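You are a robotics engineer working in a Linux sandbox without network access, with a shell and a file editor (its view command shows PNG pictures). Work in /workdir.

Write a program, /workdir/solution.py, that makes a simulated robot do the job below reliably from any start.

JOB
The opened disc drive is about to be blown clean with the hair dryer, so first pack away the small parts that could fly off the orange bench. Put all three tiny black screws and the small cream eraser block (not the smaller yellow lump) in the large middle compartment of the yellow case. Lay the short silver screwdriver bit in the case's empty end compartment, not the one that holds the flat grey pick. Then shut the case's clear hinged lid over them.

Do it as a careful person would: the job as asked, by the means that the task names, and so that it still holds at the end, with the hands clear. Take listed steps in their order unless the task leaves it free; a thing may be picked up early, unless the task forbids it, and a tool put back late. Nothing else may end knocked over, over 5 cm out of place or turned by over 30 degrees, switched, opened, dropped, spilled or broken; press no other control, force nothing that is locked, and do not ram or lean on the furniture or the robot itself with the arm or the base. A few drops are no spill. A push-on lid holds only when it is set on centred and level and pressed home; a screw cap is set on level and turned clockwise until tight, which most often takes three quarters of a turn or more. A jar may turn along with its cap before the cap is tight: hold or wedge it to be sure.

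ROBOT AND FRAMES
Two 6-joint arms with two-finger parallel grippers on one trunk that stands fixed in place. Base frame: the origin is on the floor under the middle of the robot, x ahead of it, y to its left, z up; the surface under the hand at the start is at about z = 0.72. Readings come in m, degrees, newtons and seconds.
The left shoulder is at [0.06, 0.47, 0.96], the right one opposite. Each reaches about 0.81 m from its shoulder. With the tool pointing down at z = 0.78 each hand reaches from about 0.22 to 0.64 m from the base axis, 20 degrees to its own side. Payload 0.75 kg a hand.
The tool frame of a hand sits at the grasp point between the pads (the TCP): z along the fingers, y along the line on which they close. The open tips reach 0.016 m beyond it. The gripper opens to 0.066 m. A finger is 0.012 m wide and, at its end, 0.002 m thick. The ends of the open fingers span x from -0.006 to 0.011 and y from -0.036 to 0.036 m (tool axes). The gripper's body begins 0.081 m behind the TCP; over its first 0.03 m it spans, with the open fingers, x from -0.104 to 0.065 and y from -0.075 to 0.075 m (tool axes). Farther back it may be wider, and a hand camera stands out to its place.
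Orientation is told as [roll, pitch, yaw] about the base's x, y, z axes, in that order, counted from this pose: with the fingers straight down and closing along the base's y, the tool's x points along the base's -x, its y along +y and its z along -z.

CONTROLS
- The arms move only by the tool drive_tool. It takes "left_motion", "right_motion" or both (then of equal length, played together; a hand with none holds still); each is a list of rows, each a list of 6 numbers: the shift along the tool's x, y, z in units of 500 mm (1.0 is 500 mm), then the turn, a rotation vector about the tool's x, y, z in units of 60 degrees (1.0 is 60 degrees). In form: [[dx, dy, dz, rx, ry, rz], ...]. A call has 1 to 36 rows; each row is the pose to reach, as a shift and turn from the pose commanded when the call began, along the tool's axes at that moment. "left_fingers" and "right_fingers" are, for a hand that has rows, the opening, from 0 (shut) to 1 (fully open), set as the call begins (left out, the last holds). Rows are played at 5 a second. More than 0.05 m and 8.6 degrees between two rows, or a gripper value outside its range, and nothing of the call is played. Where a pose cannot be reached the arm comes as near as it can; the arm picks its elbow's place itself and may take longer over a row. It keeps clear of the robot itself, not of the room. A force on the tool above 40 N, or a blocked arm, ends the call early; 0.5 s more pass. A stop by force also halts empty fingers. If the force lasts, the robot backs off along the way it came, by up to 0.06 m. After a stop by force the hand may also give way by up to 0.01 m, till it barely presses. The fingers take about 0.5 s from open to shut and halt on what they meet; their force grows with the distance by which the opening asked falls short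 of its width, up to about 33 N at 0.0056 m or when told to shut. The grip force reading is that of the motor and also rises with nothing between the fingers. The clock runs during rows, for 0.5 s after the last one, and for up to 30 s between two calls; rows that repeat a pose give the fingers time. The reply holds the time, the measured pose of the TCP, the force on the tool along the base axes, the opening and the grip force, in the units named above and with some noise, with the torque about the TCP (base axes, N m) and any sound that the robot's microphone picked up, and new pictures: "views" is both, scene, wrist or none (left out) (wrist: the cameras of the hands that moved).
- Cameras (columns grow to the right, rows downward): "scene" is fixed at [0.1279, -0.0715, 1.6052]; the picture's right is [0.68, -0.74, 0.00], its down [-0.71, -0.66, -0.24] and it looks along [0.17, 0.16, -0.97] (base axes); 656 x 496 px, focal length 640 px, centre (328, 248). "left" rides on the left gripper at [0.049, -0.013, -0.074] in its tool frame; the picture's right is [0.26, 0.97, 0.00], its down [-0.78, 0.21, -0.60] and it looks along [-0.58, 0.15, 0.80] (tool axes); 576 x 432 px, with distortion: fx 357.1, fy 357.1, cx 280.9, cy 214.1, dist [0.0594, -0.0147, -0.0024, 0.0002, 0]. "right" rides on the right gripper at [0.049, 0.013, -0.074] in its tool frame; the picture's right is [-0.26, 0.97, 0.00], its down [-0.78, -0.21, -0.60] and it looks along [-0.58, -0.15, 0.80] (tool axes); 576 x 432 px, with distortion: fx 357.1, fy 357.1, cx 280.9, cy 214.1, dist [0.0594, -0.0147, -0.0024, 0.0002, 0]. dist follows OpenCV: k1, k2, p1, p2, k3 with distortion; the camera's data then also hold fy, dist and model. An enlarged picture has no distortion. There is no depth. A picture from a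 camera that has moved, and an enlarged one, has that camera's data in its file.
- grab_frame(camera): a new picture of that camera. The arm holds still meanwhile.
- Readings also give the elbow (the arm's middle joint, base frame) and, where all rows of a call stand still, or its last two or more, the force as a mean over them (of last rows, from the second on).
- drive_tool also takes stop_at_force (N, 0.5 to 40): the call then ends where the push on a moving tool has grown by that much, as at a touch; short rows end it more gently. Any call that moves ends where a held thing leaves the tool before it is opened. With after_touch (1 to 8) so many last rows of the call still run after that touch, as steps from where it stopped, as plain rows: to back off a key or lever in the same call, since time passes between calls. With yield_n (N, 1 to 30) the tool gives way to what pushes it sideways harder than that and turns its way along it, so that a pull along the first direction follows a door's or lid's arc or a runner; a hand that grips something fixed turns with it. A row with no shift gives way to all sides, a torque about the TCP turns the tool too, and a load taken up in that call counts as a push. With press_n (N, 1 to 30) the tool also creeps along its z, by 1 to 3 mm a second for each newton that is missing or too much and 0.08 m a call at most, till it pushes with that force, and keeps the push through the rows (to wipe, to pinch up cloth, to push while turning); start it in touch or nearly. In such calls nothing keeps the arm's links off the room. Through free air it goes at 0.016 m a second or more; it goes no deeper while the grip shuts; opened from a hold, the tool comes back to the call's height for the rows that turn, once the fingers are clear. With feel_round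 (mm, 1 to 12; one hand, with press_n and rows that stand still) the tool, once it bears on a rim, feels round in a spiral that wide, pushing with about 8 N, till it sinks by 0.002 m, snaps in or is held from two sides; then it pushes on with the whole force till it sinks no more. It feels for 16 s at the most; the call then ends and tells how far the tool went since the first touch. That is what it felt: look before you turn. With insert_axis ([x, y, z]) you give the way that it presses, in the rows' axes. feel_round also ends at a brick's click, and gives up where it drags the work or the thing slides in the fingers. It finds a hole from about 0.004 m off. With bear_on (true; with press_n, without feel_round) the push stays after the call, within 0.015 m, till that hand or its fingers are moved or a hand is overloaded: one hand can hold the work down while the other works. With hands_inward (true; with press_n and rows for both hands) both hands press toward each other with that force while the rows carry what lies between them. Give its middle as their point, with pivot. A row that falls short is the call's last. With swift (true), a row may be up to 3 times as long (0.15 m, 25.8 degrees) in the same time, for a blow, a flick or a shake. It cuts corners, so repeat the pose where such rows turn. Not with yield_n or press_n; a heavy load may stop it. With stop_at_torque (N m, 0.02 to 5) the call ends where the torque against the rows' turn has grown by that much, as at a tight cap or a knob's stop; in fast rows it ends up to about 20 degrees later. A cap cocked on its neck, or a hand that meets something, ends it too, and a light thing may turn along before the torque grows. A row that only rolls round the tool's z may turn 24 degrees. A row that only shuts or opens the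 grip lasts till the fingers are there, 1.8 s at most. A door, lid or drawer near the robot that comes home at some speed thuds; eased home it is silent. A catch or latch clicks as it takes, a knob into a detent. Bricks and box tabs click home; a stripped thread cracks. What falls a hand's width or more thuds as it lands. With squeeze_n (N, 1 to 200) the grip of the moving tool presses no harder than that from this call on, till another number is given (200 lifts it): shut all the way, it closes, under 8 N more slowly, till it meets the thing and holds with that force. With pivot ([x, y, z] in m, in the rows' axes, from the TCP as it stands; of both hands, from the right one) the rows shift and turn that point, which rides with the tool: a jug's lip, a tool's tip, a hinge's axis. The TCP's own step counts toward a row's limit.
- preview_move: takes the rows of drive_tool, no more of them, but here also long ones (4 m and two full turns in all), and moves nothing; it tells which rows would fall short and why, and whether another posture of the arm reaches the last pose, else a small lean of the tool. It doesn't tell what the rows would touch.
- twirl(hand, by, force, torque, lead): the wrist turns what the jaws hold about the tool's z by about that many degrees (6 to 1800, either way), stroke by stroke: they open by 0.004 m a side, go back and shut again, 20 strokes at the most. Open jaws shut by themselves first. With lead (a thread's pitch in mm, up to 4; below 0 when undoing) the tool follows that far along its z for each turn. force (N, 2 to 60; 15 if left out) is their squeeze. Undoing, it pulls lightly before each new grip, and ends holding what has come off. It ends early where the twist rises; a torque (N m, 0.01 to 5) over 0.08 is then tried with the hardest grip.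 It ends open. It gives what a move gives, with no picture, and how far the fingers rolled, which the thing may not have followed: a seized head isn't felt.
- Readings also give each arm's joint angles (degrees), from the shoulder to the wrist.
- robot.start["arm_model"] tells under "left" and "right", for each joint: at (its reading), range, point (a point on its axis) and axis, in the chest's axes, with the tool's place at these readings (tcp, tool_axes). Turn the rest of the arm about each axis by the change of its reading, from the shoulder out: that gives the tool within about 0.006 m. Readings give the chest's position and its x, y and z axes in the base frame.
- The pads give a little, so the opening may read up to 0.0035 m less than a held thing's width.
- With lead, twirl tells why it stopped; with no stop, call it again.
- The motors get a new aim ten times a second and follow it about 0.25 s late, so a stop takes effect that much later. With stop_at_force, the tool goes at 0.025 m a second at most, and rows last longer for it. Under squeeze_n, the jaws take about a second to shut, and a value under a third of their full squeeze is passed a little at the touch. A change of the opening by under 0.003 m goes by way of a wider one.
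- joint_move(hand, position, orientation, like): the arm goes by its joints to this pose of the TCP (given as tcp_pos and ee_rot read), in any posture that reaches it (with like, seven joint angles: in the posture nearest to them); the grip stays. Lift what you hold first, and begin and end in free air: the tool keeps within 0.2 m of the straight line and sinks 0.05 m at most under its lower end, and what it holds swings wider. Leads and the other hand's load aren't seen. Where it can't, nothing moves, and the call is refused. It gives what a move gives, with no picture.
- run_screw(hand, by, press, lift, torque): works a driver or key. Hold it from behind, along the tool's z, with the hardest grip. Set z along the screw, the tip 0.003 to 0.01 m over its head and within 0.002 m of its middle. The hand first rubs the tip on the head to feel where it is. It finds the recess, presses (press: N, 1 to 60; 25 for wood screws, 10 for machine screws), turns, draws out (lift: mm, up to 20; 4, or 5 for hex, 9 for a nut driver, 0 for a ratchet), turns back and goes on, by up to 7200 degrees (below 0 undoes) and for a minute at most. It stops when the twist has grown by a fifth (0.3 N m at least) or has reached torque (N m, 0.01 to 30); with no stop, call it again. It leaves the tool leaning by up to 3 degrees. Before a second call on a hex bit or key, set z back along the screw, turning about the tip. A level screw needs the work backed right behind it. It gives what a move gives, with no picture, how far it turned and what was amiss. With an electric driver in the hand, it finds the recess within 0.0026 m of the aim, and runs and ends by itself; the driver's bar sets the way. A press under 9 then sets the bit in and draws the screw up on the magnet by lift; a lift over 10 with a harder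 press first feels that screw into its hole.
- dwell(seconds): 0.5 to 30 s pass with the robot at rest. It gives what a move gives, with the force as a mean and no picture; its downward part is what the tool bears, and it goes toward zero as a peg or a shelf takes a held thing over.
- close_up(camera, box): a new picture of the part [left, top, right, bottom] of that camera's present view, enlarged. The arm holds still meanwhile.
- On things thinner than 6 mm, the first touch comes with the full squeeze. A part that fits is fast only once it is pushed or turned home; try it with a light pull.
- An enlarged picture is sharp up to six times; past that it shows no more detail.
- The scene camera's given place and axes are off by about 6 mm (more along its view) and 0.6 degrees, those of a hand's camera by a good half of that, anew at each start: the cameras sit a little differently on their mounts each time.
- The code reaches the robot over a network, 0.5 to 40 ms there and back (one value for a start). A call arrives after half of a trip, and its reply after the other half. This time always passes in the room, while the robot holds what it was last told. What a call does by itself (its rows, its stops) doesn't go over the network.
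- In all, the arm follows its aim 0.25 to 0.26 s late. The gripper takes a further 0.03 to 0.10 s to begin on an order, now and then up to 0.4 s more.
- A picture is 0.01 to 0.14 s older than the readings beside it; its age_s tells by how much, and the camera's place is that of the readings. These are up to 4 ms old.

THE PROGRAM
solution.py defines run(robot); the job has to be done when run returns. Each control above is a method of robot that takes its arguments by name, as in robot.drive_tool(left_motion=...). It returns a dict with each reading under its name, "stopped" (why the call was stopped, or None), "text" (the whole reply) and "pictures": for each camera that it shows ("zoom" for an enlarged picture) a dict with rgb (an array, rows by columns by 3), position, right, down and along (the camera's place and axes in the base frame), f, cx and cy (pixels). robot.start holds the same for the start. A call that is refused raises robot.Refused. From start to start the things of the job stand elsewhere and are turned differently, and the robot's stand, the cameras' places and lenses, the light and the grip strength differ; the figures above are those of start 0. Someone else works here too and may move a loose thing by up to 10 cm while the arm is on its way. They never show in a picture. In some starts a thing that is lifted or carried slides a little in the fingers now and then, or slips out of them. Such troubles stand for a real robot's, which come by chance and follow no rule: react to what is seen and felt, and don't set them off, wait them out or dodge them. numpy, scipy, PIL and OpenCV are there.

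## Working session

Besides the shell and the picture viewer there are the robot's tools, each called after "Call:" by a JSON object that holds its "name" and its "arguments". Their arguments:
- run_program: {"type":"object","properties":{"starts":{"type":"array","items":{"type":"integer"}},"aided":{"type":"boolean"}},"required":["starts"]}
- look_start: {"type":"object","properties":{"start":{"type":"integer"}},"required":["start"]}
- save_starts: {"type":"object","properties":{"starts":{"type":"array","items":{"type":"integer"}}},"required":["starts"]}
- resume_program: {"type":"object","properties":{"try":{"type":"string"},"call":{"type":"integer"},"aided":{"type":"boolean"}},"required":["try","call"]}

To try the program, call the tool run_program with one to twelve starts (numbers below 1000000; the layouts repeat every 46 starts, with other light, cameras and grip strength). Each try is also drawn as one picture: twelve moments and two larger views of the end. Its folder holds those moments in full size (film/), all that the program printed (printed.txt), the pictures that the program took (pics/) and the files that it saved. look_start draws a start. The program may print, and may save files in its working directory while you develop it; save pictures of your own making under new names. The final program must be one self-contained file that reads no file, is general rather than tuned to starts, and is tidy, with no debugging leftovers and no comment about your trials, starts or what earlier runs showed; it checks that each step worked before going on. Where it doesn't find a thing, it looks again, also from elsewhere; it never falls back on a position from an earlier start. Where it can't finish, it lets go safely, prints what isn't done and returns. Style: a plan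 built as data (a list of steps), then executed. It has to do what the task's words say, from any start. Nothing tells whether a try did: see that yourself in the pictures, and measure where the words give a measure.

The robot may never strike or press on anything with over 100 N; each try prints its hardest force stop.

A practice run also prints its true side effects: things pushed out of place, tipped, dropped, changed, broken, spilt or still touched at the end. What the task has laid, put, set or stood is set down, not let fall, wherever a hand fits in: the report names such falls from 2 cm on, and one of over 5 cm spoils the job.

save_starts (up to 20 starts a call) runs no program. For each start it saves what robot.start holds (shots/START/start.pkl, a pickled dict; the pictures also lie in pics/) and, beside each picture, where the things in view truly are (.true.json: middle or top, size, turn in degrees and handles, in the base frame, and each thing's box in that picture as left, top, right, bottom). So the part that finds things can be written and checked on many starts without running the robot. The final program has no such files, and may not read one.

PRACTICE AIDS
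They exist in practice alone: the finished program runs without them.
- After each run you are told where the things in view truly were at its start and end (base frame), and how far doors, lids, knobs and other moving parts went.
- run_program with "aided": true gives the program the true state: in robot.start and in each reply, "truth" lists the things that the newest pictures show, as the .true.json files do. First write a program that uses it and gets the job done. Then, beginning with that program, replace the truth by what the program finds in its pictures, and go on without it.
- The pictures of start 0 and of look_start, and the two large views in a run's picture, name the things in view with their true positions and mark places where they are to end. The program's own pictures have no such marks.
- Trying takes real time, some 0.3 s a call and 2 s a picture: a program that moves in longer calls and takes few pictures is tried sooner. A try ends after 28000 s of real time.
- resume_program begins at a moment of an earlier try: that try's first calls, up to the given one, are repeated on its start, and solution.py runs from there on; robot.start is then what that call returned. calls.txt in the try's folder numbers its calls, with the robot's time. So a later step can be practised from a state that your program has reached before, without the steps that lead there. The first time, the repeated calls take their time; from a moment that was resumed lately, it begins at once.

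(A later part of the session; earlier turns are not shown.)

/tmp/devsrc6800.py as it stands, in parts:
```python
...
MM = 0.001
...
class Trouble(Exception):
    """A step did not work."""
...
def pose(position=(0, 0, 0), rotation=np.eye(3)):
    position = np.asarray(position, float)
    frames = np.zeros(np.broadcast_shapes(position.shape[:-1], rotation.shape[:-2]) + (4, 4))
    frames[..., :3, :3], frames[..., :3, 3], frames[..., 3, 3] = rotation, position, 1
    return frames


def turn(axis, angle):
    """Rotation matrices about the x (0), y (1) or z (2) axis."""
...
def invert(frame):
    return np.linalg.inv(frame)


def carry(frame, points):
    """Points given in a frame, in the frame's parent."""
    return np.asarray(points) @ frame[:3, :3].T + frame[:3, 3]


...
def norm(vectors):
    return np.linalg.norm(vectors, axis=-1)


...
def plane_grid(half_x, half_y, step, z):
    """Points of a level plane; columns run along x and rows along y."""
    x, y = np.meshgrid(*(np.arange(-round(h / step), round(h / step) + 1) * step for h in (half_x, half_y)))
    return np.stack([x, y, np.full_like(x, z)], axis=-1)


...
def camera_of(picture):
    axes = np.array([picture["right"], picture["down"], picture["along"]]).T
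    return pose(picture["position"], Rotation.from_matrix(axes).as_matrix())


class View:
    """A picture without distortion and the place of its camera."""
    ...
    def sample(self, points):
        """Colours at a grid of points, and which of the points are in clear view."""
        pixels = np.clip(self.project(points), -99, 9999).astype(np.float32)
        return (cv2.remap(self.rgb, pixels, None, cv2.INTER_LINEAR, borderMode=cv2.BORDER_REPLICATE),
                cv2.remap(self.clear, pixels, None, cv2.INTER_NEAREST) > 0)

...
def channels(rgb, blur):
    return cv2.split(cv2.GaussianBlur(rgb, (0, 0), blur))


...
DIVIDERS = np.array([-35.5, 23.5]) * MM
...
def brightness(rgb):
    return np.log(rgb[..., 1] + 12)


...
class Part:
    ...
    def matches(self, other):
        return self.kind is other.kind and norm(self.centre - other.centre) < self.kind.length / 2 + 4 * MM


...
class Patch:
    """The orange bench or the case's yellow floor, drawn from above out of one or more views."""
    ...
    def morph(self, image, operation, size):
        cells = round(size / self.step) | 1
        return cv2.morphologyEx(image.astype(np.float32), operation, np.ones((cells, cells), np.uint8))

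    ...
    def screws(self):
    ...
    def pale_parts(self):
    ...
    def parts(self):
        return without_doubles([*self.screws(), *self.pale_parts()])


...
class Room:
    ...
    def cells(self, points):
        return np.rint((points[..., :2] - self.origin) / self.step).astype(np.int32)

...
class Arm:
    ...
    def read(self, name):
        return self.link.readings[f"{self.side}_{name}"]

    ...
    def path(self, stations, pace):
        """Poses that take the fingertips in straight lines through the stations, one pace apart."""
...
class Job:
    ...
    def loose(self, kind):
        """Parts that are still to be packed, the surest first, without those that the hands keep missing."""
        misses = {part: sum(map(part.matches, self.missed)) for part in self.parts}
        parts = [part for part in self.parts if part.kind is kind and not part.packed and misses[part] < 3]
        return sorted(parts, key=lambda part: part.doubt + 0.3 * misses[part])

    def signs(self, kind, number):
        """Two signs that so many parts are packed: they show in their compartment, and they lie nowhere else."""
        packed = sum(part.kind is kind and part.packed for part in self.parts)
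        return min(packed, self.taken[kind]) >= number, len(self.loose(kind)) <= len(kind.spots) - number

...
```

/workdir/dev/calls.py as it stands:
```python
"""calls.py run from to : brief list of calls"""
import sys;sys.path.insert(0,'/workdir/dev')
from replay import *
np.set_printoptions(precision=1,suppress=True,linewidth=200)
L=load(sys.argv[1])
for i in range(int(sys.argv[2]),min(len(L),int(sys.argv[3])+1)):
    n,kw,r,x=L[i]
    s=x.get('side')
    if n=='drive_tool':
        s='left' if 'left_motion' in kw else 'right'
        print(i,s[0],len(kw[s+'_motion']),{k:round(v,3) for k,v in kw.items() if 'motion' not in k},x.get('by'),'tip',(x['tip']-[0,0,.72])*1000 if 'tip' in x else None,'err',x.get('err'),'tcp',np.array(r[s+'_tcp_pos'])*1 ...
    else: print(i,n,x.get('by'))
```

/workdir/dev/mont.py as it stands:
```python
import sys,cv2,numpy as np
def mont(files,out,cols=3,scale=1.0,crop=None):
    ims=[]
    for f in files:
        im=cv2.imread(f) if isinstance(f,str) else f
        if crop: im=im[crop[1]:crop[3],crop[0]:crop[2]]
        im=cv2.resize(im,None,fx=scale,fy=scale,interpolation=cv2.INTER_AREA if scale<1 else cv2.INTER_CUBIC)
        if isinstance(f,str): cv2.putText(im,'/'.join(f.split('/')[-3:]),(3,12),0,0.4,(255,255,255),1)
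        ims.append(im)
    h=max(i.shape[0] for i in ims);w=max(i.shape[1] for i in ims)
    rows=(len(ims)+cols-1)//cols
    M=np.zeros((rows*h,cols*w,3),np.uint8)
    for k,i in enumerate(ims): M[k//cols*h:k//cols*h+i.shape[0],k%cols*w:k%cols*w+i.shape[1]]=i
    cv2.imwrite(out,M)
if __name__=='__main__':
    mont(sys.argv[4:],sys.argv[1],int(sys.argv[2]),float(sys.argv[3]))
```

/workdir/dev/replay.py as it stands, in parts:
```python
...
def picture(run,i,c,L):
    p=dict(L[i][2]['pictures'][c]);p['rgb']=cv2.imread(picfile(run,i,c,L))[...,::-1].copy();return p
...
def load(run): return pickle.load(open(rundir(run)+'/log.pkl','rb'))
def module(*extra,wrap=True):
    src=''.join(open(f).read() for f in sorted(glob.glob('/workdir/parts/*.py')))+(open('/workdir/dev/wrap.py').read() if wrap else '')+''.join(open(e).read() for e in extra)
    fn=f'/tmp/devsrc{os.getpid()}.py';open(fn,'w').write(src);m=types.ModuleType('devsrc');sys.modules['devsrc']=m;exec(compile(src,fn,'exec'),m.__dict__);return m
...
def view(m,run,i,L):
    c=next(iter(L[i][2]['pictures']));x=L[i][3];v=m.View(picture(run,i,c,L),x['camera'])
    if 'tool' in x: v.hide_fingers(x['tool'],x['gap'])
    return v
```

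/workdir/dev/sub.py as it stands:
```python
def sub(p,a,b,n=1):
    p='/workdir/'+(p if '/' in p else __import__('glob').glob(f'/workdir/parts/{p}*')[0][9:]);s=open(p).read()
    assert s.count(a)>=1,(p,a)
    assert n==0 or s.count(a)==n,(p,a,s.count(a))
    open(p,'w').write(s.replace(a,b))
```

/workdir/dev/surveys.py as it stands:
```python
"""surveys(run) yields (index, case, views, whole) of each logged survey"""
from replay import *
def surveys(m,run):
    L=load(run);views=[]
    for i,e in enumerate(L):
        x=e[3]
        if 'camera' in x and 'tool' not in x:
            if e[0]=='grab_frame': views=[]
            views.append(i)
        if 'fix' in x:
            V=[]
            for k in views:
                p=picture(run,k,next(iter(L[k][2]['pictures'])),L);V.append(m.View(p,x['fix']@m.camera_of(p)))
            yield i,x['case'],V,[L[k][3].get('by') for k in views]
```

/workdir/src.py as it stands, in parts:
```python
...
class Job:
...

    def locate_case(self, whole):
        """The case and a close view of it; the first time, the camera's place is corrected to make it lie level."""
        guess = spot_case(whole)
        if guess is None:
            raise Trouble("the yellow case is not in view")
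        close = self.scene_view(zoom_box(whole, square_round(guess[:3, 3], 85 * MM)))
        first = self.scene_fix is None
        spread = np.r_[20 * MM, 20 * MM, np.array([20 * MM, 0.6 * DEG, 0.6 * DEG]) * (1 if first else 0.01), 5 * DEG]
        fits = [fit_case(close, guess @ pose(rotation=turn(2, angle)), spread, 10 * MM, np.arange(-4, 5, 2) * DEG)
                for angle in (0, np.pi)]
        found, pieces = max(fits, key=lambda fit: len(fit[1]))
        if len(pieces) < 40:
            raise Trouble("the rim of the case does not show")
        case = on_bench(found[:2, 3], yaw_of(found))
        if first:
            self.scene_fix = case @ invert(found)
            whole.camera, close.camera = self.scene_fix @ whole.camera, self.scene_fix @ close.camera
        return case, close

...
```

View /workdir/view/a.png

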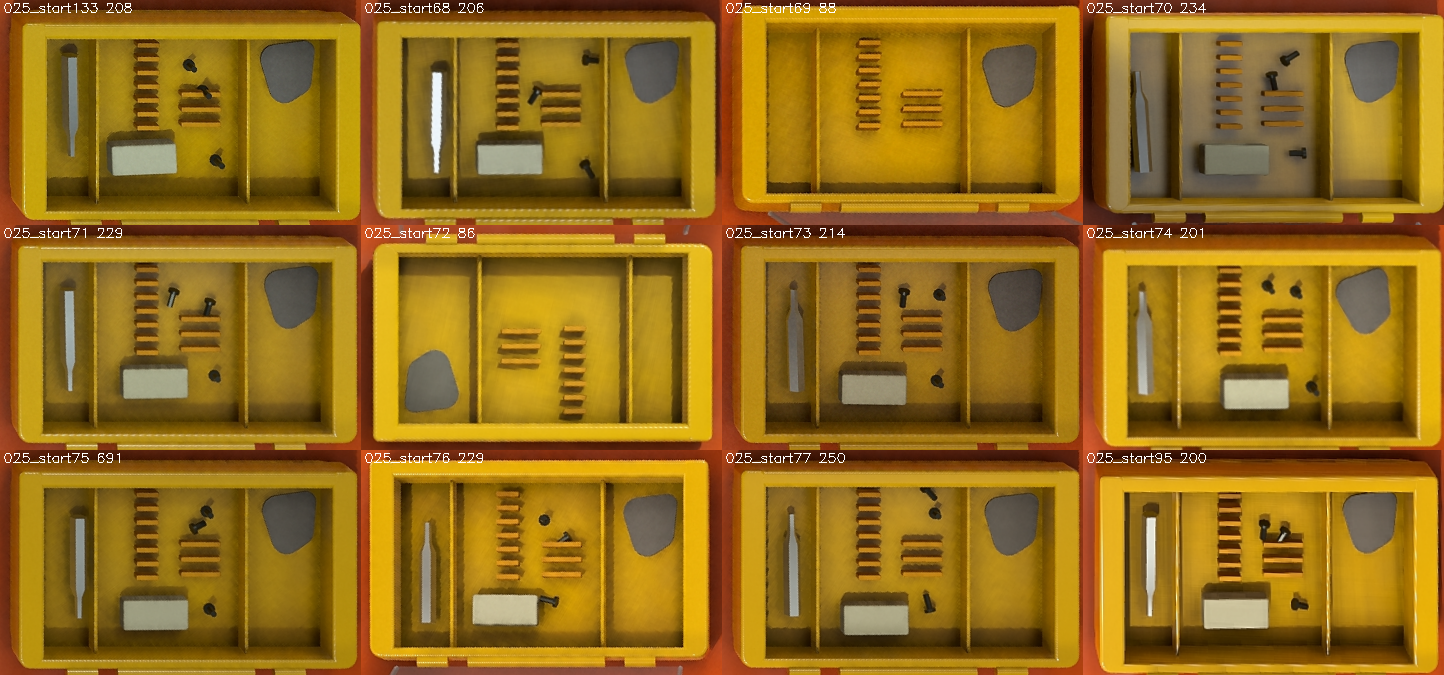

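```bash
cd /workdir && grep -E "survey|handlook|TROUBLE|grip" runs/025_start75/dev.txt | cut -c1-230 | awk 'NR<=24 || NR%12==0' | head -50; for r in runs/02[035]_*; do echo -n "$(basename $r):$(grep -c handlook $r/dev.txt) "; done; cat dev/t_in.py
```

```text
12 survey [489.47 -26.25] 45.1 lid 109 s(616,-258|0.18) s(335,-61|0.15) s(718,-2|0.61) s(244,88|0.23) s(335,358|0.54) b(354,21|0.02) e(388,143|0.07)
42 grip screw [335.25 -61.75] right [300.   0.   0.] t 1.1
71 survey [489.47 -26.27] 45.1 lid 109 s(616,-258|0.18) s(718,-2|0.63) s(244,88|0.24) s(335,358|0.56) b(354,21|0.02) e(388,143|0.06) s+(10,20|1.21)
71 grip screw [ 616.75 -258.  ] right [195. -10.   0.] t 0.5
103 survey [488.87 -25.82] 44.9 lid 109 s(718,-2|0.63) s(244,88|0.24) s(335,359|0.54) b(354,21|0.02) e(388,143|0.07) s+(6,14|1.22) s+(11,20|1.22)
103 grip screw [244.    88.75] right [225.  20.   0.] t 1.1
140 survey [488.87 -25.8 ] 44.9 lid 109 s(718,-2|0.63) s(335,358|0.55) b(354,21|0.02) e(388,143|0.07) s+(10,-19|1.23) s+(6,14|1.22) s+(11,20|1.21)
140 grip eraser [388.3  143.25] left [90. -5.  0.] t 1.4
168 survey [488.63 -26.25] 44.8 lid 109 s(718,-2|0.62) s(335,359|0.55) b(354,21|0.02) s+(11,-19|1.24) s+(6,14|1.23) s+(11,20|1.23) e+(-10,-20|1.05)
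168 grip bit [354.6   21.99] right [ 0.  0. -5.] t 2.1
196 survey [487.72 -27.71] 44.5 lid 110 s(718,-2|0.61) s(335,358|0.54) s+(11,-19|1.21) s+(6,14|1.19) e+(-10,-20|1.05) b+(-40,-2|1.02)
198   handlook right [487.72 -27.71] s(718,-2|0.61) s(335,358|0.54) s+(11,-19|1.21) s+(6,14|1.19) e+(-10,-20|1.05) b+(-40,-2|1.02)
200   handlook right [487.72 -27.71] s(718,-2|0.61) s(335,358|0.54) s+(11,-19|1.21) s+(6,14|1.19) e+(-10,-20|1.05) b+(-40,-2|1.02)
203   handlook left [487.72 -27.71] s(718,-2|0.61) s(335,358|0.54) s+(11,-19|1.21) s+(6,14|1.19) e+(-10,-20|1.05) b+(-40,-2|1.02)
206   handlook right [450.   0.] s(718,-2|0.61) s(335,358|0.54) s+(11,-19|1.21) s+(6,14|1.19) e+(-10,-20|1.05) b+(-40,-2|1.02)
209   handlook left [600.   0.] s(718,-2|0.61) s(335,358|0.54) s+(11,-19|1.21) s+(6,14|1.19) e+(-10,-20|1.05) b+(-40,-2|1.02)
212   handlook right [ 450. -150.] s(718,-2|0.61) s(335,358|0.54) s+(11,-19|1.21) s+(6,14|1.19) e+(-10,-20|1.05) b+(-40,-2|1.02)
214   handlook right [ 600. -150.] s(718,-2|0.61) s(335,358|0.54) s+(11,-19|1.21) s+(6,14|1.19) e+(-10,-20|1.05) b+(-40,-2|1.02)
217   handlook left [450. 150.] s(718,-2|0.61) s(335,358|0.54) s+(11,-19|1.21) s+(6,14|1.19) e+(-10,-20|1.05) b+(-40,-2|1.02)
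220   handlook right [300.   0.] s(718,-2|0.61) s(335,358|0.54) s+(11,-19|1.21) s+(6,14|1.19) e+(-10,-20|1.05) b+(-40,-2|1.02)
222   handlook right [ 300. -150.] s(718,-2|0.61) s(335,358|0.54) s+(11,-19|1.21) s+(6,14|1.19) e+(-10,-20|1.05) b+(-40,-2|1.02)
225   handlook left [300. 150.] s(718,-2|0.61) s(335,358|0.54) s+(11,-19|1.21) s+(6,14|1.19) e+(-10,-20|1.05) b+(-40,-2|1.02)
228   handlook right [ 600. -300.] s(718,-2|0.61) s(335,358|0.54) s+(11,-19|1.21) s+(6,14|1.19) e+(-10,-20|1.05) b+(-40,-2|1.02)
231   handlook left [450. 300.] s(718,-2|0.61) s(335,358|0.54) s+(11,-19|1.21) s+(6,14|1.19) e+(-10,-20|1.05) b+(-40,-2|1.02)
270   handlook right [ 600. -150.] s(718,-2|0.64) s(335,359|0.56) s+(11,-19|1.21) s+(7,15|1.19) e+(-10,-20|1.05) b+(-40,-2|1.02)
308   handlook right [487.73 -27.71] s(718,-2|0.62) s(335,359|0.56) s+(11,-19|1.21) s+(6,14|1.18) e+(-10,-20|1.05) b+(-40,-2|1.02)
342   handlook right [ 300. -300.] s(718,-2|0.62) s(335,359|0.56) s+(11,-19|1.21) s+(6,14|1.18) e+(-10,-20|1.05) b+(-40,-2|1.02)
381   handlook left [450. 150.] s(718,-2|0.63) s(335,359|0.54) s+(11,-19|1.22) s+(6,14|1.18) e+(-10,-20|1.05) b+(-40,-2|1.02)
421   handlook right [487.72 -27.71] s(718,-2|0.63) s(335,359|0.55) s+(11,-19|1.21) s+(6,14|1.19) e+(-10,-20|1.05) b+(-40,-2|1.02)
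455   handlook right [ 300. -300.] s(718,-2|0.63) s(335,359|0.55) s+(11,-19|1.21) s+(6,14|1.19) e+(-10,-20|1.05) b+(-40,-2|1.02) s(483,-288|0.29)
495   handlook left [450. 150.] s(718,-2|0.63) s(335,359|0.54) s+(11,-19|1.21) s+(6,14|1.19) e+(-10,-20|1.06) b+(-40,-2|1.02)
533   handlook left [487.74 -27.7 ] s(718,-2|0.63) s(335,359|0.54) s+(11,-19|1.21) s+(6,14|1.18) e+(-10,-20|1.05) b+(-40,-2|1.02)
567   handlook left [300. 300.] s(718,-2|0.63) s(335,359|0.54) s+(11,-19|1.21) s+(6,14|1.18) e+(-10,-20|1.05) b+(-40,-2|1.02) s(483,-288|0.29)
607   handlook right [300.   0.] s(718,-2|0.61) s(335,359|0.54) s+(11,-19|1.21) s+(6,15|1.19) e+(-10,-20|1.05) b+(-40,-2|1.02)
646   handlook left [487.73 -27.7 ] s(718,-2|0.63) s(335,359|0.55) s+(11,-19|1.21) s+(6,15|1.19) e+(-10,-20|1.05) b+(-40,-2|1.02)
680   handlook left [300. 300.] s(718,-2|0.63) s(335,359|0.55) s+(11,-19|1.21) s+(6,15|1.19) e+(-10,-20|1.05) b+(-40,-2|1.02) s(483,-288|0.30)
717   handlook right [ 300. -150.] s(718,-2|0.62) s(335,359|0.54) s+(11,-19|1.21) s+(6,15|1.17) e+(-10,-20|1.05) b+(-40,-2|1.02)
020_start52:1 020_start53:11 020_start54:0 020_start55:0 023_start56:4 023_start57:0 023_start58:0 023_start59:0 023_start60:0 023_start61:0 023_start62:6 023_start63:9 023_start64:0 023_start65:0 023_start66:0 023_start67:0 025_start133:0 025_start68:0 025_start69:0 025_start70:1 025_start71:0 025_start72:0 025_start73:0 025_start74:0 025_start75:150 025_start76:0 025_start77:0 025_start95:0 import sys;sys.path.insert(0,'/workdir/dev')
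from replay import *
from surveys import surveys
from mont import mont
m=module();ims=[]
for run in sorted(glob.glob('/workdir/runs/'+sys.argv[1])):
    L=load(run);last=None;V=[(i,case,views[1]) for i,case,views,by in surveys(m,run)]
    V+=[(i,e[3]['case'],view(m,run,i,L)) for i,e in enumerate(L) if e[3].get('by')=='look_from_hand' and 'tool' in e[3] and m.norm(e[3]['points'].mean(0)-e[3]['case'][:3,3])<.001][:int(sys.argv[2])]
    for i,case,v in V:
        ps=m.parts_inside(v,case);key=[(p.kind.name,p.packed) for p in ps]
        if key==last and 'tool' not in L[i][3]: continue
        last=key
        im=np.ascontiguousarray(v.sample(m.carry(case,m.plane_grid(.066,.04,.00033,.0065)))[0][::-1,:,::-1].astype(np.uint8))
        for p in ps:
            u=m.carry(m.invert(case),p.centre);c=(int((u[0]+.066)/.00033),int((.04-u[1])/.00033));cv2.circle(im,c,16,(255,0,0),1);cv2.putText(im,'%s%.2f'%(p.kind.name[0],p.doubt-1),(c[0]-15,c[1]-18),0,.4,(255,255,255))
        cv2.putText(im,f'{os.path.basename(run)} {i}',(3,12),0,.45,(0,0,255));ims.append(im)
mont(ims,'/workdir/view/a.png',4,1);print(len(ims))
```

```bash
cd /workdir && cat > dev/t_div.py <<'E'
import sys;sys.path.insert(0,'/workdir/dev')
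from replay import *
m=module(wrap=False);D=[d for d in pickle.load(open('/tmp/lids.pkl','rb')) if d['run']>'013'];MM=m.MM
def div(view,case):
    strips=[view.sample(m.carry(case,m.plane_grid(3*MM,28*MM,0.25*MM,15*MM)+[x,0,0]))[0] for x in m.DIVIDERS]
    return sum(np.ptp(np.median(m.brightness(s),axis=0)) for s in strips)
def pick(v,c):
    p=m.Patch([v],c@m.pose([40*MM,0,0]),16*MM,32*MM,MM,in_case=True)
    return p.morph(p.morph(p.tint,cv2.MORPH_BLACKHAT,31*MM),cv2.MORPH_ERODE,11*MM).max()
for f in div,pick:
  P=[]
  for d in D:
    v=m.View(d['pic'],d['cam']);flip=d['run']=='025_start72'
    P.append([f(v,d['case']@m.pose(rotation=m.turn(2,a+flip*np.pi))) for a in (0,np.pi)])
  P=np.array(P);o=np.argsort(P[:,0]-P[:,1])[:5];print(f.__name__,np.sort(P[:,0])[:5].round(2),np.sort(P[:,1])[-5:].round(2),[(D[k]['run'],D[k]['shut'],P[k].round(2)) for k in o])
E
python dev/t_div.py
```

```text
div [0.75 0.75 0.77 0.86 0.96] [0.65 0.67 0.71 0.72 0.82] [('025_start74', True, array([1.16, 0.63], dtype=float32)), ('025_start74', False, array([1.2 , 0.67], dtype=float32)), ('025_start70', True, array([0.75, 0.2 ], dtype=float32)), ('023_start67', False, array([1.2 , 0.65], dtype=float32)), ('023_start67', True, array([1.13, 0.55], dtype=float32))]
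pick [0.19 0.2  0.24 0.38 0.42] [0.5  0.5  0.56 0.59 0.67] [('023_start58', True, array([0.2 , 0.47], dtype=float32)), ('023_start63', True, array([0.5 , 0.56], dtype=float32)), ('023_start61', True, array([0.24, 0.25], dtype=float32)), ('023_start63', False, array([0.66, 0.67], dtype=float32)), ('023_start64', True, array([0.19, 0.19], dtype=float32))]
```

```bash
cd /workdir && cat dev/sub.py && cat > /tmp/e.py <<'E'
import sys;sys.path.insert(0,'/workdir/dev')
from sub import sub
sub('20','''    blue = np.log(cv2.GaussianBlur(view.rgb[..., 2], (0, 0), 0.4 * cells) + 25)
    lines = ndimage.maximum_filter(ndimage.white_tophat(blue, round(5 * cells)), round(2 * cells))
''','''    _, green, blue = channels(view.rgb, 0.4 * cells)
    pale = np.maximum(blue - green / 2, 0)
    lines = ndimage.maximum_filter(ndimage.white_tophat(pale, round(5 * cells)), round(2 * cells))
''')
sub('20','np.tanh(strength / 0.3)','np.tanh(strength / 15)')
sub('20','''def bounding_rectangle(points):''','''def divider_contrast(view, case):
    """How plainly the dividers show where they belong; they stand unevenly, which tells the ends apart."""
    strips = [carry(case, plane_grid(3 * MM, 28 * MM, 0.25 * MM, 15 * MM) + [x, 0, 0]) for x in DIVIDERS]
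    return sum(np.ptp(np.median(brightness(view.sample(strip)[0]), axis=0)) for strip in strips)


def bounding_rectangle(points):''')
sub('70','key=lambda fit: len(fit[1]))','key=lambda fit: divider_contrast(close, fit[0]))')
E
python /tmp/e.py
cat > dev/t_area.py <<'E'
import sys;sys.path.insert(0,'/workdir/dev')
from replay import *
from mont import mont
m=module(wrap=False);MM=m.MM;R=[];ims=[]
orig=m.Patch.part
def part(s,kind,cells,xy,yaw,doubt):
    p=orig(s,kind,cells,xy,yaw,doubt);p.area=len(cells[0])*s.step**2/MM**2;p.len=m.bounding_rectangle(s.grid[cells])[1]/MM;return p
m.Patch.part=part
for run in sorted(sum((glob.glob('/workdir/runs/'+a) for a in sys.argv[1:]),[])):
    L=load(run);T=open(run+'/dev.txt').read().split('\n');fix=None
    held=[int(l.split()[0]) for l in T if 'holds' in l and float(l.split()[2])<.0035 and int(l.split()[-1])<29]
    for i,e in enumerate(L):
        if 'fix' not in e[3] or any(l.startswith(f'{i} survey') and int(l.split('lid ')[1].split()[0])<30 for l in T): continue
        k=max(k for k in range(i) if L[k][3].get('by')=='locate_case');p=picture(run,k,'zoom',L);v=m.View(p,e[3]['fix']@m.camera_of(p));case=e[3]['case']
        ps=[p for p in m.Patch([v], case, 57 * MM, 34 * MM, 0.25 * MM, in_case=True).screws() if -35.5*MM<m.carry(m.invert(case),p.centre)[0]<23.5*MM]
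        n=min(3,sum(h<i for h in held));R+=[(p.area,p.len) for p in ps if len(ps)==n]
        if len(ps)!=n:
            print(os.path.basename(run),i,n,[(round(p.area),round(p.len,1)) for p in ps])
            im=np.ascontiguousarray(v.sample(m.carry(case,m.plane_grid(.04,.04,.00033,.0065)))[0][::-1,:,::-1].astype(np.uint8));cv2.putText(im,f'{os.path.basename(run)} {i}',(3,12),0,.45,(0,0,255));ims.append(im)
print(len(R),np.percentile(R,[0,5,50,95,99,100],axis=0).T.round(1));mont(ims,'/workdir/view/a.png',6,1)
E
python dev/t_area.py '02[035]*'
```

```text
def sub(p,a,b,n=1):
    p='/workdir/'+(p if '/' in p else __import__('glob').glob(f'/workdir/parts/{p}*')[0][9:]);s=open(p).read()
    assert s.count(a)>=1,(p,a)
    assert n==0 or s.count(a)==n,(p,a,s.count(a))
    open(p,'w').write(s.replace(a,b))
023_start56 183 2 [(11, 4.4)]
023_start56 222 3 [(11, 4.5), (11, 4.4)]
023_start56 244 3 [(12, 4.5), (11, 4.4)]
023_start56 264 3 [(11, 4.3), (12, 4.4)]
023_start56 284 3 [(11, 4.5), (11, 4.4)]
023_start56 303 3 [(11, 4.5), (11, 4.4)]
023_start56 325 3 [(11, 4.5), (12, 4.5)]
023_start56 345 3 [(11, 4.5), (11, 4.4)]
023_start57 233 3 [(13, 3.8), (12, 5.6)]
023_start61 189 3 [(11, 6.8), (13, 3.8)]
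023_start61 223 3 [(18, 7.3), (13, 3.8)]
023_start61 239 3 [(18, 7.4), (13, 3.8)]
023_start64 108 2 [(10, 6.4), (16, 4.4), (16, 5.6)]
023_start64 137 3 [(11, 6.6), (16, 4.5), (16, 4.4), (16, 5.6)]
023_start64 198 3 [(10, 6.2), (16, 4.4), (16, 4.5), (17, 5.6)]
025_start133 143 3 [(15, 6.1), (7, 3.0), (6, 3.5), (18, 5.6)]
025_start133 178 3 [(16, 6.2), (6, 3.4), (7, 3.8), (19, 5.0)]
319 [[ 5.5  9.1 15.2 20.6 23.3 29.9]
 [ 2.8  3.5  5.3  7.8  8.3  9. ]]
```

View /workdir/view/a.png

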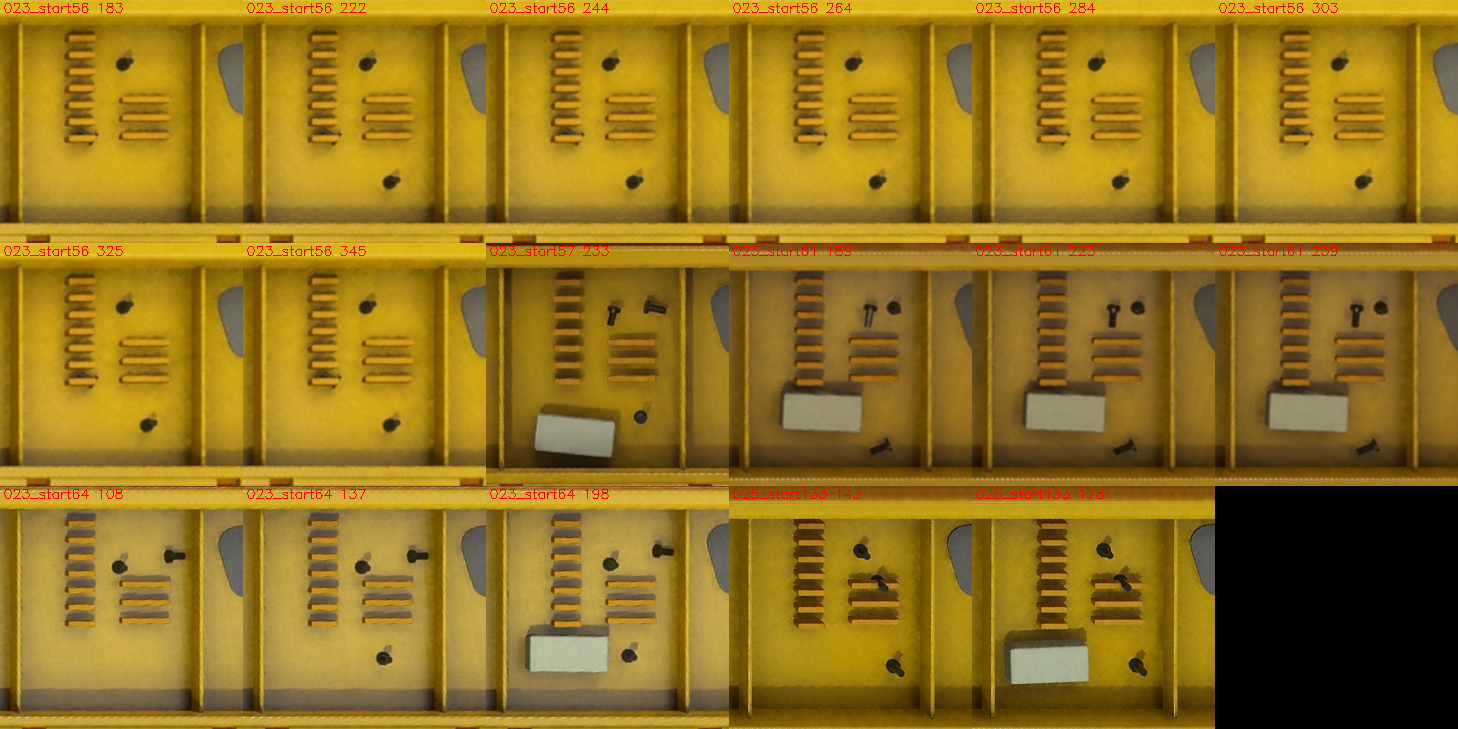

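```bash
cd /workdir && cat > /tmp/e.py <<'E'
import sys;sys.path.insert(0,'/workdir/dev')
from sub import sub
sub('30','''    def matches(self, other):
        return self.kind is other.kind and norm(self.centre - other.centre) < self.kind.length / 2 + 4 * MM


def without_doubles(parts):
    return [part for k, part in enumerate(parts) if not any(part.matches(other) for other in parts[:k])]
''','''    def matches(self, other, leeway=4 * MM):
        return self.kind is other.kind and norm(self.centre - other.centre) < self.kind.length / 2 + leeway
''')
sub('30','''        return without_doubles([*self.screws(), *self.pale_parts()])
''','''        found = [*self.screws(), *self.pale_parts()]
        return [part for k, part in enumerate(found) if not any(part.matches(other, 2 * MM) for other in found[:k])]
''')
sub('70','''        self.parts = without_doubles(self.parts + found)
''','''        self.parts += [part for part in found if not any(map(part.matches, self.parts))]
''')
sub('70','''SEARCH_RADIUS = 0.4
''','''SEARCH_RADIUS = 0.4
MOST_MISSES = 3
''')
sub('70','misses[part] < 3]','misses[part] < MOST_MISSES]')
sub('70','''                raise Trouble(f"the {kind.name} is not in its compartment")
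        self.tried = []
''','''                raise Trouble(f"the {kind.name} is not in its compartment")
        self.tried = []
        if self.signs(kind, len(kind.spots))[0]:
            # With all of them in the case, whatever else looks like one is something different.
            self.missed += MOST_MISSES * self.loose(kind)
''')
E
python /tmp/e.py
for s in 70 71 73 76 77; do echo == $s; grep -B4 -A2 TROUBLE runs/025_start$s/dev.txt | grep -v " cal " | cut -c1-190; done
```

```text
== 70
76 survey [ 433.59 -128.19] -0.2 lid 110 s(306,-143|0.19) s(366,110|0.21) b(703,-268|0.22) e(488,-36|0.16) b(417,80|0.04) s+(4,17|1.20)
76 grip screw [ 306. -143.] right [315.   0.   0.] t 1.3
79   seen screw [-0.31  0.01] 0.0 up 0.91
83   touch [-0.44 -0.59  1.24]
88 TROUBLE the screw is not properly in the fingers
102 survey [ 433.57 -128.2 ] -0.2 lid 110 s(311,-149|0.22) s(366,110|0.20) b(703,-268|0.22) e(488,-36|0.16) b(417,80|0.04) s+(4,17|1.19)
102 grip screw [366.75 110.75] right [180.  30.   0.] t 1.2
== 71
44 grip screw [316.     7.75] left [120.  -5.   0.] t 1.3
47   seen screw [ 1.19 -0.68] 0.0 up 0.93
51   touch [-0.02 -1.34  0.75]
54    !! stopped in row 6 (left hand): the held thing left the tool; the commanded pose is now the measured one ['stopped in row 6 (left hand): the held thing left the tool; the commanded po
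54 TROUBLE the left arm stopped: stopped in row 6 (left hand): the held thing left the tool; the commanded pose is now the measured one
68 survey [458.36  13.11] 45.1 lid 109 s(472,-49|0.48) s(313,7|0.21) s(311,165|0.21) s(303,397|0.57) b(366,-73|0.03) e(365,145|0.07)
68 grip screw [311.5 165.5] left [270.   5.   0.] t 1.0
== 73
41 grip screw [ 365.75 -124.  ] right [255.   0.   0.] t 1.2
44   seen screw [0.55 0.35] 0.0 up 0.91
49   touch [-0.43 -0.16  0.68]
57 TROUBLE the screw is not properly in the fingers
68 survey [426.3   35.11] 45.7 lid 109 s(367,-124|0.14) s(377,139|0.16) s(243,167|0.25) s(268,418|0.49) b(342,-62|0.04) e(352,169|0.07)
68 grip screw [ 367.5  -124.25] right [195.   0.   0.] t 0.9
== 76
41 grip screw [ 339.5 -265. ] right [315.   0.   0.] t 0.6
44   seen screw [-0.76 -0.01] 0.0 up 0.9
48   touch [ 0.56 -0.21  1.11]
52    !! stopped in row 3 (right hand): the force on the tool passed its limit at 40 N (the readings are from after the stop); the commanded pose is now the measured one ['stops so far: 1, t
52 TROUBLE the right arm stopped: stopped in row 3 (right hand): the force on the tool passed its limit at 40 N (the readings are from after the stop); the commanded pose is now the measured
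53    !! None ['stops so far: 1, the hardest at 40 N']
54    !! None ['stops so far: 1, the hardest at 40 N']
--
126 survey [475.84 -71.98] 0.9 lid 111 s(373,95|0.21) b(368,-65|0.01) e(418,47|0.04) s+(10,9|1.25) s+(1,16|1.21)
126 grip screw [373.5   95.25] right [285. -30.   0.] t 1.2
127    !! None ['stops so far: 1, the hardest at 40 N']
128    !! None ['stops so far: 1, the hardest at 40 N']
129 TROUBLE the screw is not where it was seen
130    !! None ['stops so far: 1, the hardest at 40 N']
131    !! None ['stops so far: 1, the hardest at 40 N']
== 77
43 grip screw [ 423.25 -115.25] right [195.   0.   0.] t 1.6
46   seen screw [2.35 0.22] 0.0 up 0.9
50   touch [0.28 0.8  0.44]
53 TROUBLE the screw is not properly in the fingers
66 survey [453.25   6.49] 44.9 lid 109 s(422,-111|0.13) s(278,-49|0.22) s(329,167|0.20) s(300,392|0.53) e(420,103|0.06) b(340,130|0.02)
66 grip screw [ 422.   -111.75] right [255.   0.   0.] t 1.3
--
97 survey [453.25   6.49] 44.9 lid 109 s(278,-49|0.22) s(329,167|0.19) s(300,392|0.53) e(420,103|0.06) b(340,130|0.02) s+(11,20|1.20)
97 grip screw [329.05 167.6 ] left [240.   0.   0.] t 1.1
100   seen screw [ 1.23 -0.12] 0.0 up 0.93
104   touch [ 0.13 -0.28  0.65]
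108 TROUBLE the screw is not properly in the fingers
121 survey [453.24   6.5 ] 44.9 lid 109 s(278,-49|0.22) s(341,147|0.37) s(300,392|0.53) s(267,457|0.74) e(420,103|0.06) b(340,130|0.03) s+(11,20|1.20)
121 grip screw [278.88 -49.37] right [270.   0.   0.] t 1.2
```

```bash
cd /workdir && for a in "70 82 89" "71 50 54" "73 48 57" "76 47 52" "77 49 53" "77 103 108"; do set -- $a; echo == $1; python dev/calls.py 025_start$1 $2 $3 | cut -c1-200; done; cat dev/t_try.py; cat dev/g5.py
```

```text
== 70
82 r 2 {} glide/g tip [ 305.2 -143.8    1.4] err [-0.5 -0.8  1.4] tcp [ 303.8 -134.6  738.1] F [-10.1 -12.1  11.9] gap 15.5 0.1  
83 r 2 {} glide/g tip [ 305.3 -143.6    1.2] err [-0.4 -0.6  4.2] tcp [ 303.9 -134.4  738. ] F [ -8.2 -10.6  17.3] gap 15.4 0.1  
84 r 4 {} move/straddle tip [ 306.3 -143.7    2.6] err [ 0.6 -0.7 -1.4] tcp [ 304.9 -134.5  739.4] F [ -0.1   1.2 -10. ] gap 15.6 0.0  
85 r 2 {} move/straddle tip [ 305.7 -143.2    3. ] err [-0.  -0.2 -1. ] tcp [ 304.3 -134.   739.8] F [-0.9 -1.5 -8.8] gap 15.6 0.0  
86 r 2 {} move/straddle tip [ 305.8 -142.7    3.5] err [ 0.1  0.2 -0.5] tcp [ 304.4 -133.6  740.3] F [ 2.1  2.5 -9.8] gap 15.6 0.0  
87 r 6 {'squeeze_n': 14, 'right_fingers': 0.0} None tip None err None tcp [ 304.2 -133.8  740.7] F [-0.7 -1.4 -3.1] gap 0.0 16.9  
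88 r 9 {} move/lift tip [ 304.7 -144.    31.3] err [-1.  -1.  -0.7] tcp [ 302.7 -134.3  768.2] F [ 4.6  6.2 -9.9] gap 0.0 16.5  
89 r 9 {} move/travel tip [ 303.9 -144.7  134.1] err [-0.8 -0.7 -0.9] tcp [ 299.7 -133.7  871.6] F [ 0.6 -1.5 -9.5] gap 0.0 16.1  
== 71
50 l 2 {} glide/g tip [317.3   5.3   1.5] err [-0.1 -1.4  1.1] tcp [318.6  -5.5 736.8] F [ 1.2 -3.6  5.1] gap 15.2 0.0  
51 l 2 {} glide/g tip [317.4   5.4   1.2] err [-0.  -1.3  3.8] tcp [318.7  -5.4 736.5] F [-4.8  6.1 10.6] gap 15.2 0.1  
52 l 4 {} move/straddle tip [317.6   5.6   2.3] err [ 0.2 -1.1 -1.3] tcp [318.9  -5.2 737.6] F [  8.6 -18.2  -9.6] gap 15.2 0.0  
53 l 2 {} move/straddle tip [317.6   6.    2.9] err [ 0.2 -0.6 -0.7] tcp [318.9  -4.7 738.2] F [  9.3 -18.   -9.7] gap 15.2 0.1  
54 l 6 {'squeeze_n': 14, 'left_fingers': 0.0} None tip None err None tcp [318.2  -4.4 738.2] F [ 3.  -7.5 -0.6] gap 0.0 24.5 stopped in row 6 (left hand): the held thing left the tool; the commanded p
== 73
48 r 2 {} glide/g tip [ 365.8 -123.9    0.8] err [-0.5 -0.3  0.8] tcp [ 361.3 -111.6  737.4] F [-8.4 -8.4  9.7] gap 16.1 1.0  
49 r 2 {} glide/g tip [ 365.9 -123.8    0.7] err [-0.4 -0.2  3.7] tcp [ 361.4 -111.5  737.3] F [-14.9 -16.8  15.7] gap 16.1 0.4  
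50 r 4 {} move/straddle tip [ 367.1 -123.4    4.5] err [0.8 0.3 1. ] tcp [ 362.5 -111.1  741.1] F [10.4 11.3 -8. ] gap 15.9 0.0  
51 r 2 {} move/straddle tip [ 366.1 -122.5    4.7] err [-0.2  1.2  1.2] tcp [ 361.5 -110.2  741.3] F [10.1 10.8 -6.5] gap 15.9 0.1  
52 r 2 {} move/straddle tip [ 366.7 -123.3    4.7] err [0.4 0.3 1.2] tcp [ 362.2 -111.1  741.3] F [ 5.3  6.9 -7. ] gap 15.9 0.1  
53 r 2 {} move/straddle tip [ 366.9 -123.6    4.9] err [0.6 0.  1.4] tcp [ 362.3 -111.4  741.5] F [ 3.2  1.1 -5.4] gap 15.9 0.0  
54 r 2 {} move/straddle tip [ 367.2 -123.1    4.9] err [0.9 0.6 1.4] tcp [ 362.6 -110.9  741.5] F [11.2 11.5 -6.8] gap 15.9 0.0  
55 r 2 {} move/straddle tip [ 366.7 -123.4    5.1] err [0.4 0.3 1.6] tcp [ 362.1 -111.1  741.7] F [-4.2 -5.3 -4.5] gap 15.9 0.1  
56 r 6 {'squeeze_n': 14, 'right_fingers': 0.0} None tip None err None tcp [ 363.1 -111.1  743.2] F [-3.2 -4.6  2.7] gap 0.0 0.6  
57 r 9 {} move/lift tip [ 366.3 -123.5   29.8] err [ 0.   0.1 -2.2] tcp [ 361.7 -111.2  766.5] F [11.3 12.5 -8.1] gap 0.0 0.1  
== 76
47 r 2 {} glide/g tip [ 339.2 -265.2    1.2] err [ 0.5 -0.2  1.2] tcp [ 344.1 -264.2  737.2] F [0.  0.1 8.2] gap 15.5 0.0  
48 r 2 {} glide/g tip [ 339.3 -265.2    1.1] err [ 0.6 -0.2  4.1] tcp [ 344.2 -264.2  737.1] F [-1.9 -0.9 15.1] gap 15.5 0.1  
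49 r 4 {} move/straddle tip [ 339.3 -264.7    1.8] err [ 0.6  0.3 -2.1] tcp [ 344.2 -263.7  737.8] F [  5.1   4.7 -12.1] gap 15.5 0.1  
50 r 2 {} move/straddle tip [ 340.1 -264.5    3.1] err [ 1.3  0.5 -0.8] tcp [ 344.9 -263.6  739.1] F [  7.9   5.8 -12.8] gap 15.5 0.0  
51 r 2 {} move/straddle tip [ 338.  -265.4    4.1] err [-0.7 -0.4  0.2] tcp [ 342.9 -264.3  740.1] F [  4.    3.8 -10.8] gap 15.5 0.1  
52 r 6 {'squeeze_n': 14, 'right_fingers': 0.0} None tip None err None tcp [ 343.1 -262.2  743.6] F [-4.1 -1.7  0.3] gap 0.0 0.1 stopped in row 3 (right hand): the force on the tool passed its limit at
== 77
49 r 2 {} glide/g tip [ 425.7 -114.4    0.5] err [0.1 0.6 0.5] tcp [ 432.8 -110.1  734.9] F [1.2 2.8 5.4] gap 15.8 0.1  
50 r 2 {} glide/g tip [ 425.9 -114.2    0.4] err [0.3 0.8 3.4] tcp [ 433.  -109.9  734.8] F [-2.9 -1.8 11.7] gap 16.1 1.2  
51 r 4 {} move/straddle tip [ 425.5 -115.     2.3] err [-0.1  0.1 -0.9] tcp [ 432.6 -110.6  736.7] F [14.4 15.1 -9. ] gap 15.8 0.0  
52 r 6 {'squeeze_n': 14, 'right_fingers': 0.0} None tip None err None tcp [ 432.9 -110.9  737.1] F [-3.5 -3.3 -0.1] gap 0.0 26.0  
53 r 9 {} move/lift tip [ 426.6 -114.3   31.7] err [ 1.   0.7 -0.3] tcp [ 433.9 -110.   766.1] F [13.4 11.8 -8.7] gap 0.0 26.2  
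== 77
103 l 2 {} glide/g tip [330.3 167.1   1.1] err [ 0.  -0.4  1.1] tcp [338.8 164.7 736. ] F [-0.6 -1.2  5.9] gap 15.2 0.0  
104 l 2 {} glide/g tip [330.4 167.2   0.7] err [ 0.1 -0.3  3.7] tcp [338.9 164.8 735.5] F [-2.3  2.1 14.9] gap 15.2 0.1  
105 l 4 {} move/straddle tip [330.5 166.7   2. ] err [ 0.2 -0.7 -1.4] tcp [339.  164.4 736.9] F [ 7.6 -8.8 -9.7] gap 15.2 0.1  
106 l 2 {} move/straddle tip [330.8 166.9   2.7] err [ 0.6 -0.6 -0.7] tcp [339.3 164.6 737.6] F [  8.  -11.3 -11.1] gap 15.2 0.2  
107 l 6 {'squeeze_n': 14, 'left_fingers': 0.0} None tip None err None tcp [339.7 164.4 737.6] F [ 7.3 -5.5 -2. ] gap 0.0 4.4  
108 l 9 {} move/lift tip [330.6 166.9  32.5] err [ 0.3 -0.6  0.5] tcp [339.2 164.5 767.4] F [ 10.3 -10.   -9.1] gap 0.0 4.2  
import sys,re,glob,numpy as np
from collections import Counter
N=Counter();F=Counter();Z=[]
for run in sorted(glob.glob('/workdir/runs/'+sys.argv[1])):
    lines=open(run+'/dev.txt').read().split('\n');S=[]
    def scr(l): return [np.array([int(a),int(b)]) for a,b,d in re.findall(r' s\((-?\d+),(-?\d+)\|([\d.]+)\)',l) if float(d)<.33]
    for k,l in enumerate(lines):
        if ' survey ' in l: S=scr(l)
        if ' TRY ' in l:
            w=l.split();N[w[4]]+=1;res=eval(re.search(r'\[\(.*\)\]',l)[0]);Z.append((res[0][2],w[3]=='ok'))
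            if w[3]=='FAIL':
                F[w[4]]+=1;c=np.array([float(v) for v in l.split('[')[-1].strip(']').split()]);d='?'
                for l2 in lines[k+1:]:
                    if ' seen ' in l2: d=round(np.hypot(*[float(v) for v in l2.split('[')[1].split(']')[0].split()]));break
                    if ' survey ' in l2:
                        others=sorted(S,key=lambda s:np.hypot(*(s-c)))[1:]
                        new=[s for s in scr(l2) if all(np.hypot(*(s-o))>4 for o in others)];d=min([round(np.hypot(*(s-c))) for s in new],default='lost');break
                print(run[-2:],w[2],' '.join(w[4:7]),l[l.index('['):l.rindex('[')],'moved',d)
print({w:f'{F[w]}/{N[w]}' for w in N});Z=np.array(Z)
print([(a,int((1-Z[k,1]).sum()),int(k.sum())) for a in np.arange(-3,4,.5) if (k:=(Z[:,0]>=a)&(Z[:,0]<a+.5)).any()].__repr__().replace('np.float64',''))

WAYS = dict(R=[(1.4, 200), (0, 14)], B=[(1.7, 5), (0, 14)], C=[(0, 5)], D=[(0, 14)], E=[(3.2, 5), (0, 14)])
def trial(robot):
    job = Job(robot); job.survey(); job.calibrate('left'); job.calibrate('right')
    rng = np.random.default_rng(int(abs(job.room.case[0, 3]) * 1e5))
    part = None; used = []; c = 0
    for n in range(70):
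        if len(LOG) > 1700: break
        try:
            if part is None:
                if n: job.survey()
                ps = [p for p in job.loose(SCREW) if p.doubt < .35 and not p.in_case and not any(norm(p.centre - u) < 12 * MM for u in used)]
                if not ps: break
                part = ps[0]
            job.tried = []
            try: grip = job.approach(part, SCREW.spots[0])
            except Trouble: job.missed.append(part); raise
            arm = grip.arm; part = grip.part
            if not part.upright: used.append(part.centre); part = None; continue
            holding = job.straddle(grip)
            rd = lambda: (round(arm.read('finger_gap') / MM, 1), round(arm.read('finger_force'), 1), round(float(arm.tip()[2] - tip_of(holding)[2]) / MM, 1))
            for cyc in range(8):
                way = list(WAYS)[c % len(WAYS)]; c += 1; res = []; k = len(LOG); off = (holding[:3, :3].T @ (arm.tip() - tip_of(holding)) / MM).round(1)
                for g, s in WAYS[way]:
                    arm.set_fingers(g * MM, 3 if g else 5, bool(res), squeeze_n=s); res.append(rd())
                ok = res[-1][0] > .5
                say('TRY', k, 'ok' if ok else 'FAIL', way, round(grip.pitch / DEG), cyc, off, res, part.centre[:2] / MM)
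                if ok: holding = shifted(holding, holding[:3, 1] * (holding[:3, 1] @ (arm.tip() - tip_of(holding))))
                arm.set_fingers(grip.width + GRASP_ROOM, 2, True, squeeze_n=200)
                if not ok or abs(res[-1][2] - res[0][2]) > 2: break
                if cyc < 7: arm.move([shifted(holding, holding[:3, 1] * rng.choice([-1, 1]) * rng.uniform(.5, 1.5) * MM)], 3 * MM, np.array([1.3, 1.3, 1.0]) * MM)
            arm.glide([backed_off(holding, HOVER)], 10 * MM)
        except Trouble:
            part = None
```

```bash
cd /workdir && cat > dev/t_first.py <<'E'
"""first closings on standing screws: height over the felt surface and outcome"""
import sys;sys.path.insert(0,'/workdir/dev')
from replay import *
import re
R=[]
for run in sorted(sum((glob.glob('/workdir/runs/'+a) for a in sys.argv[1:]),[])):
    if not os.path.exists(run+'/log.pkl'): continue
    L=load(run);T=open(run+'/dev.txt').read().split('\n');up=False
    for l in T:
        w=l.split()
        if len(w)<2: continue
        if w[1]=='grip': side='left' if 'left' in l else 'right';ang=[float(a) for a in re.findall(r'\[(.*?)\]',l)[1].split()]
        if w[1]=='seen': up=' up ' in l
        if w[1]=='touch' and up:
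            up=False;i=int(w[0]);k=next((k for k in range(i+1,min(i+12,len(L))) if 'squeeze_n' in L[k][1]),None)
            if k is None or L[k][1][side+'_fingers']>0 or L[k][1]['squeeze_n']!=14: continue
            z=lambda j:L[j][2][side+'_tcp_pos'][2]*1e3
            R.append((os.path.basename(run),k,round(z(k-1)-z(i),1),round(z(k)-z(i),1),ang[1],ang[2],round(L[k][2][side+'_finger_gap']*1e3,1),L[k][2][side+'_finger_force'],np.round(L[k-1][3]['err'],1)))
print(len(R))
for r in R:
    if r[6]<.5: print(*r)
Z=np.array([(r[2],r[3],r[6]) for r in R if abs(r[4])<=15])
for c in (0,1): print([f'{a:.1f}:{int((Z[k,2]<.5).sum())}/{int(k.sum())}' for a in np.arange(0,8,.3) if (k:=(Z[:,c]>=a)&(Z[:,c]<a+.3)).any()])
print([f'{a:.1f}:{np.sort(Z[k,2]).tolist()}' for a in np.arange(0,8,.5) if (k:=(Z[:,1]>=a)&(Z[:,1]<a+.5)).any()])
E
python dev/t_first.py '01[4-9]*' '02*'
```

```text
66
025_start70 87 2.3 2.7 0.0 0.0 0.0 16.9 [ 0.1  0.2 -0.5]
025_start71 54 1.7 1.7 -5.0 0.0 0.0 24.5 [ 0.2 -0.6 -0.7]
025_start73 56 4.4 5.9 0.0 0.0 0.0 0.6 [0.4 0.3 1.6]
025_start76 52 3.0 6.5 0.0 0.0 0.0 0.1 [-0.7 -0.4  0.2]
025_start77 52 1.9 2.3 0.0 0.0 0.0 26.0 [-0.1  0.1 -0.9]
025_start77 107 2.1 2.1 0.0 0.0 0.0 4.4 [ 0.6 -0.6 -0.7]
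['0.0:0/1', '0.9:0/1', '1.2:0/1', '1.5:1/4', '1.8:1/12', '2.1:2/11', '2.4:0/11', '2.7:0/8', '3.0:1/4', '3.3:0/3', '3.6:0/2', '4.2:1/2']
['0.6:0/2', '0.9:0/1', '1.2:0/1', '1.5:1/1', '1.8:0/3', '2.1:2/13', '2.4:0/6', '2.7:1/16', '3.0:0/6', '3.3:0/4', '3.6:0/3', '4.2:0/1', '4.5:0/1', '5.7:1/1', '6.3:1/1']
['0.5:[1.0, 3.0]', '1.0:[0.7, 0.9]', '1.5:[0.0, 0.8, 1.0]', '2.0:[0.0, 0.0, 0.8, 0.8, 0.8, 0.8, 0.8, 0.9, 0.9, 0.9, 1.0, 1.0, 1.1, 1.2, 1.2, 1.2, 1.2, 1.4]', '2.5:[0.0, 0.8, 0.8, 0.8, 0.8, 0.8, 0.8, 0.8, 0.9, 0.9, 0.9, 0.9, 0.9, 1.0, 1.1, 1.2, 1.3, 1.3]', '3.0:[0.9, 0.9, 1.0, 1.1, 1.3, 1.3, 1.4, 1.4]', '3.5:[0.8, 0.8, 0.8, 0.9, 1.4]', '4.0:[1.1]', '4.5:[1.1]', '5.5:[0.0]', '6.5:[0.0]']
```

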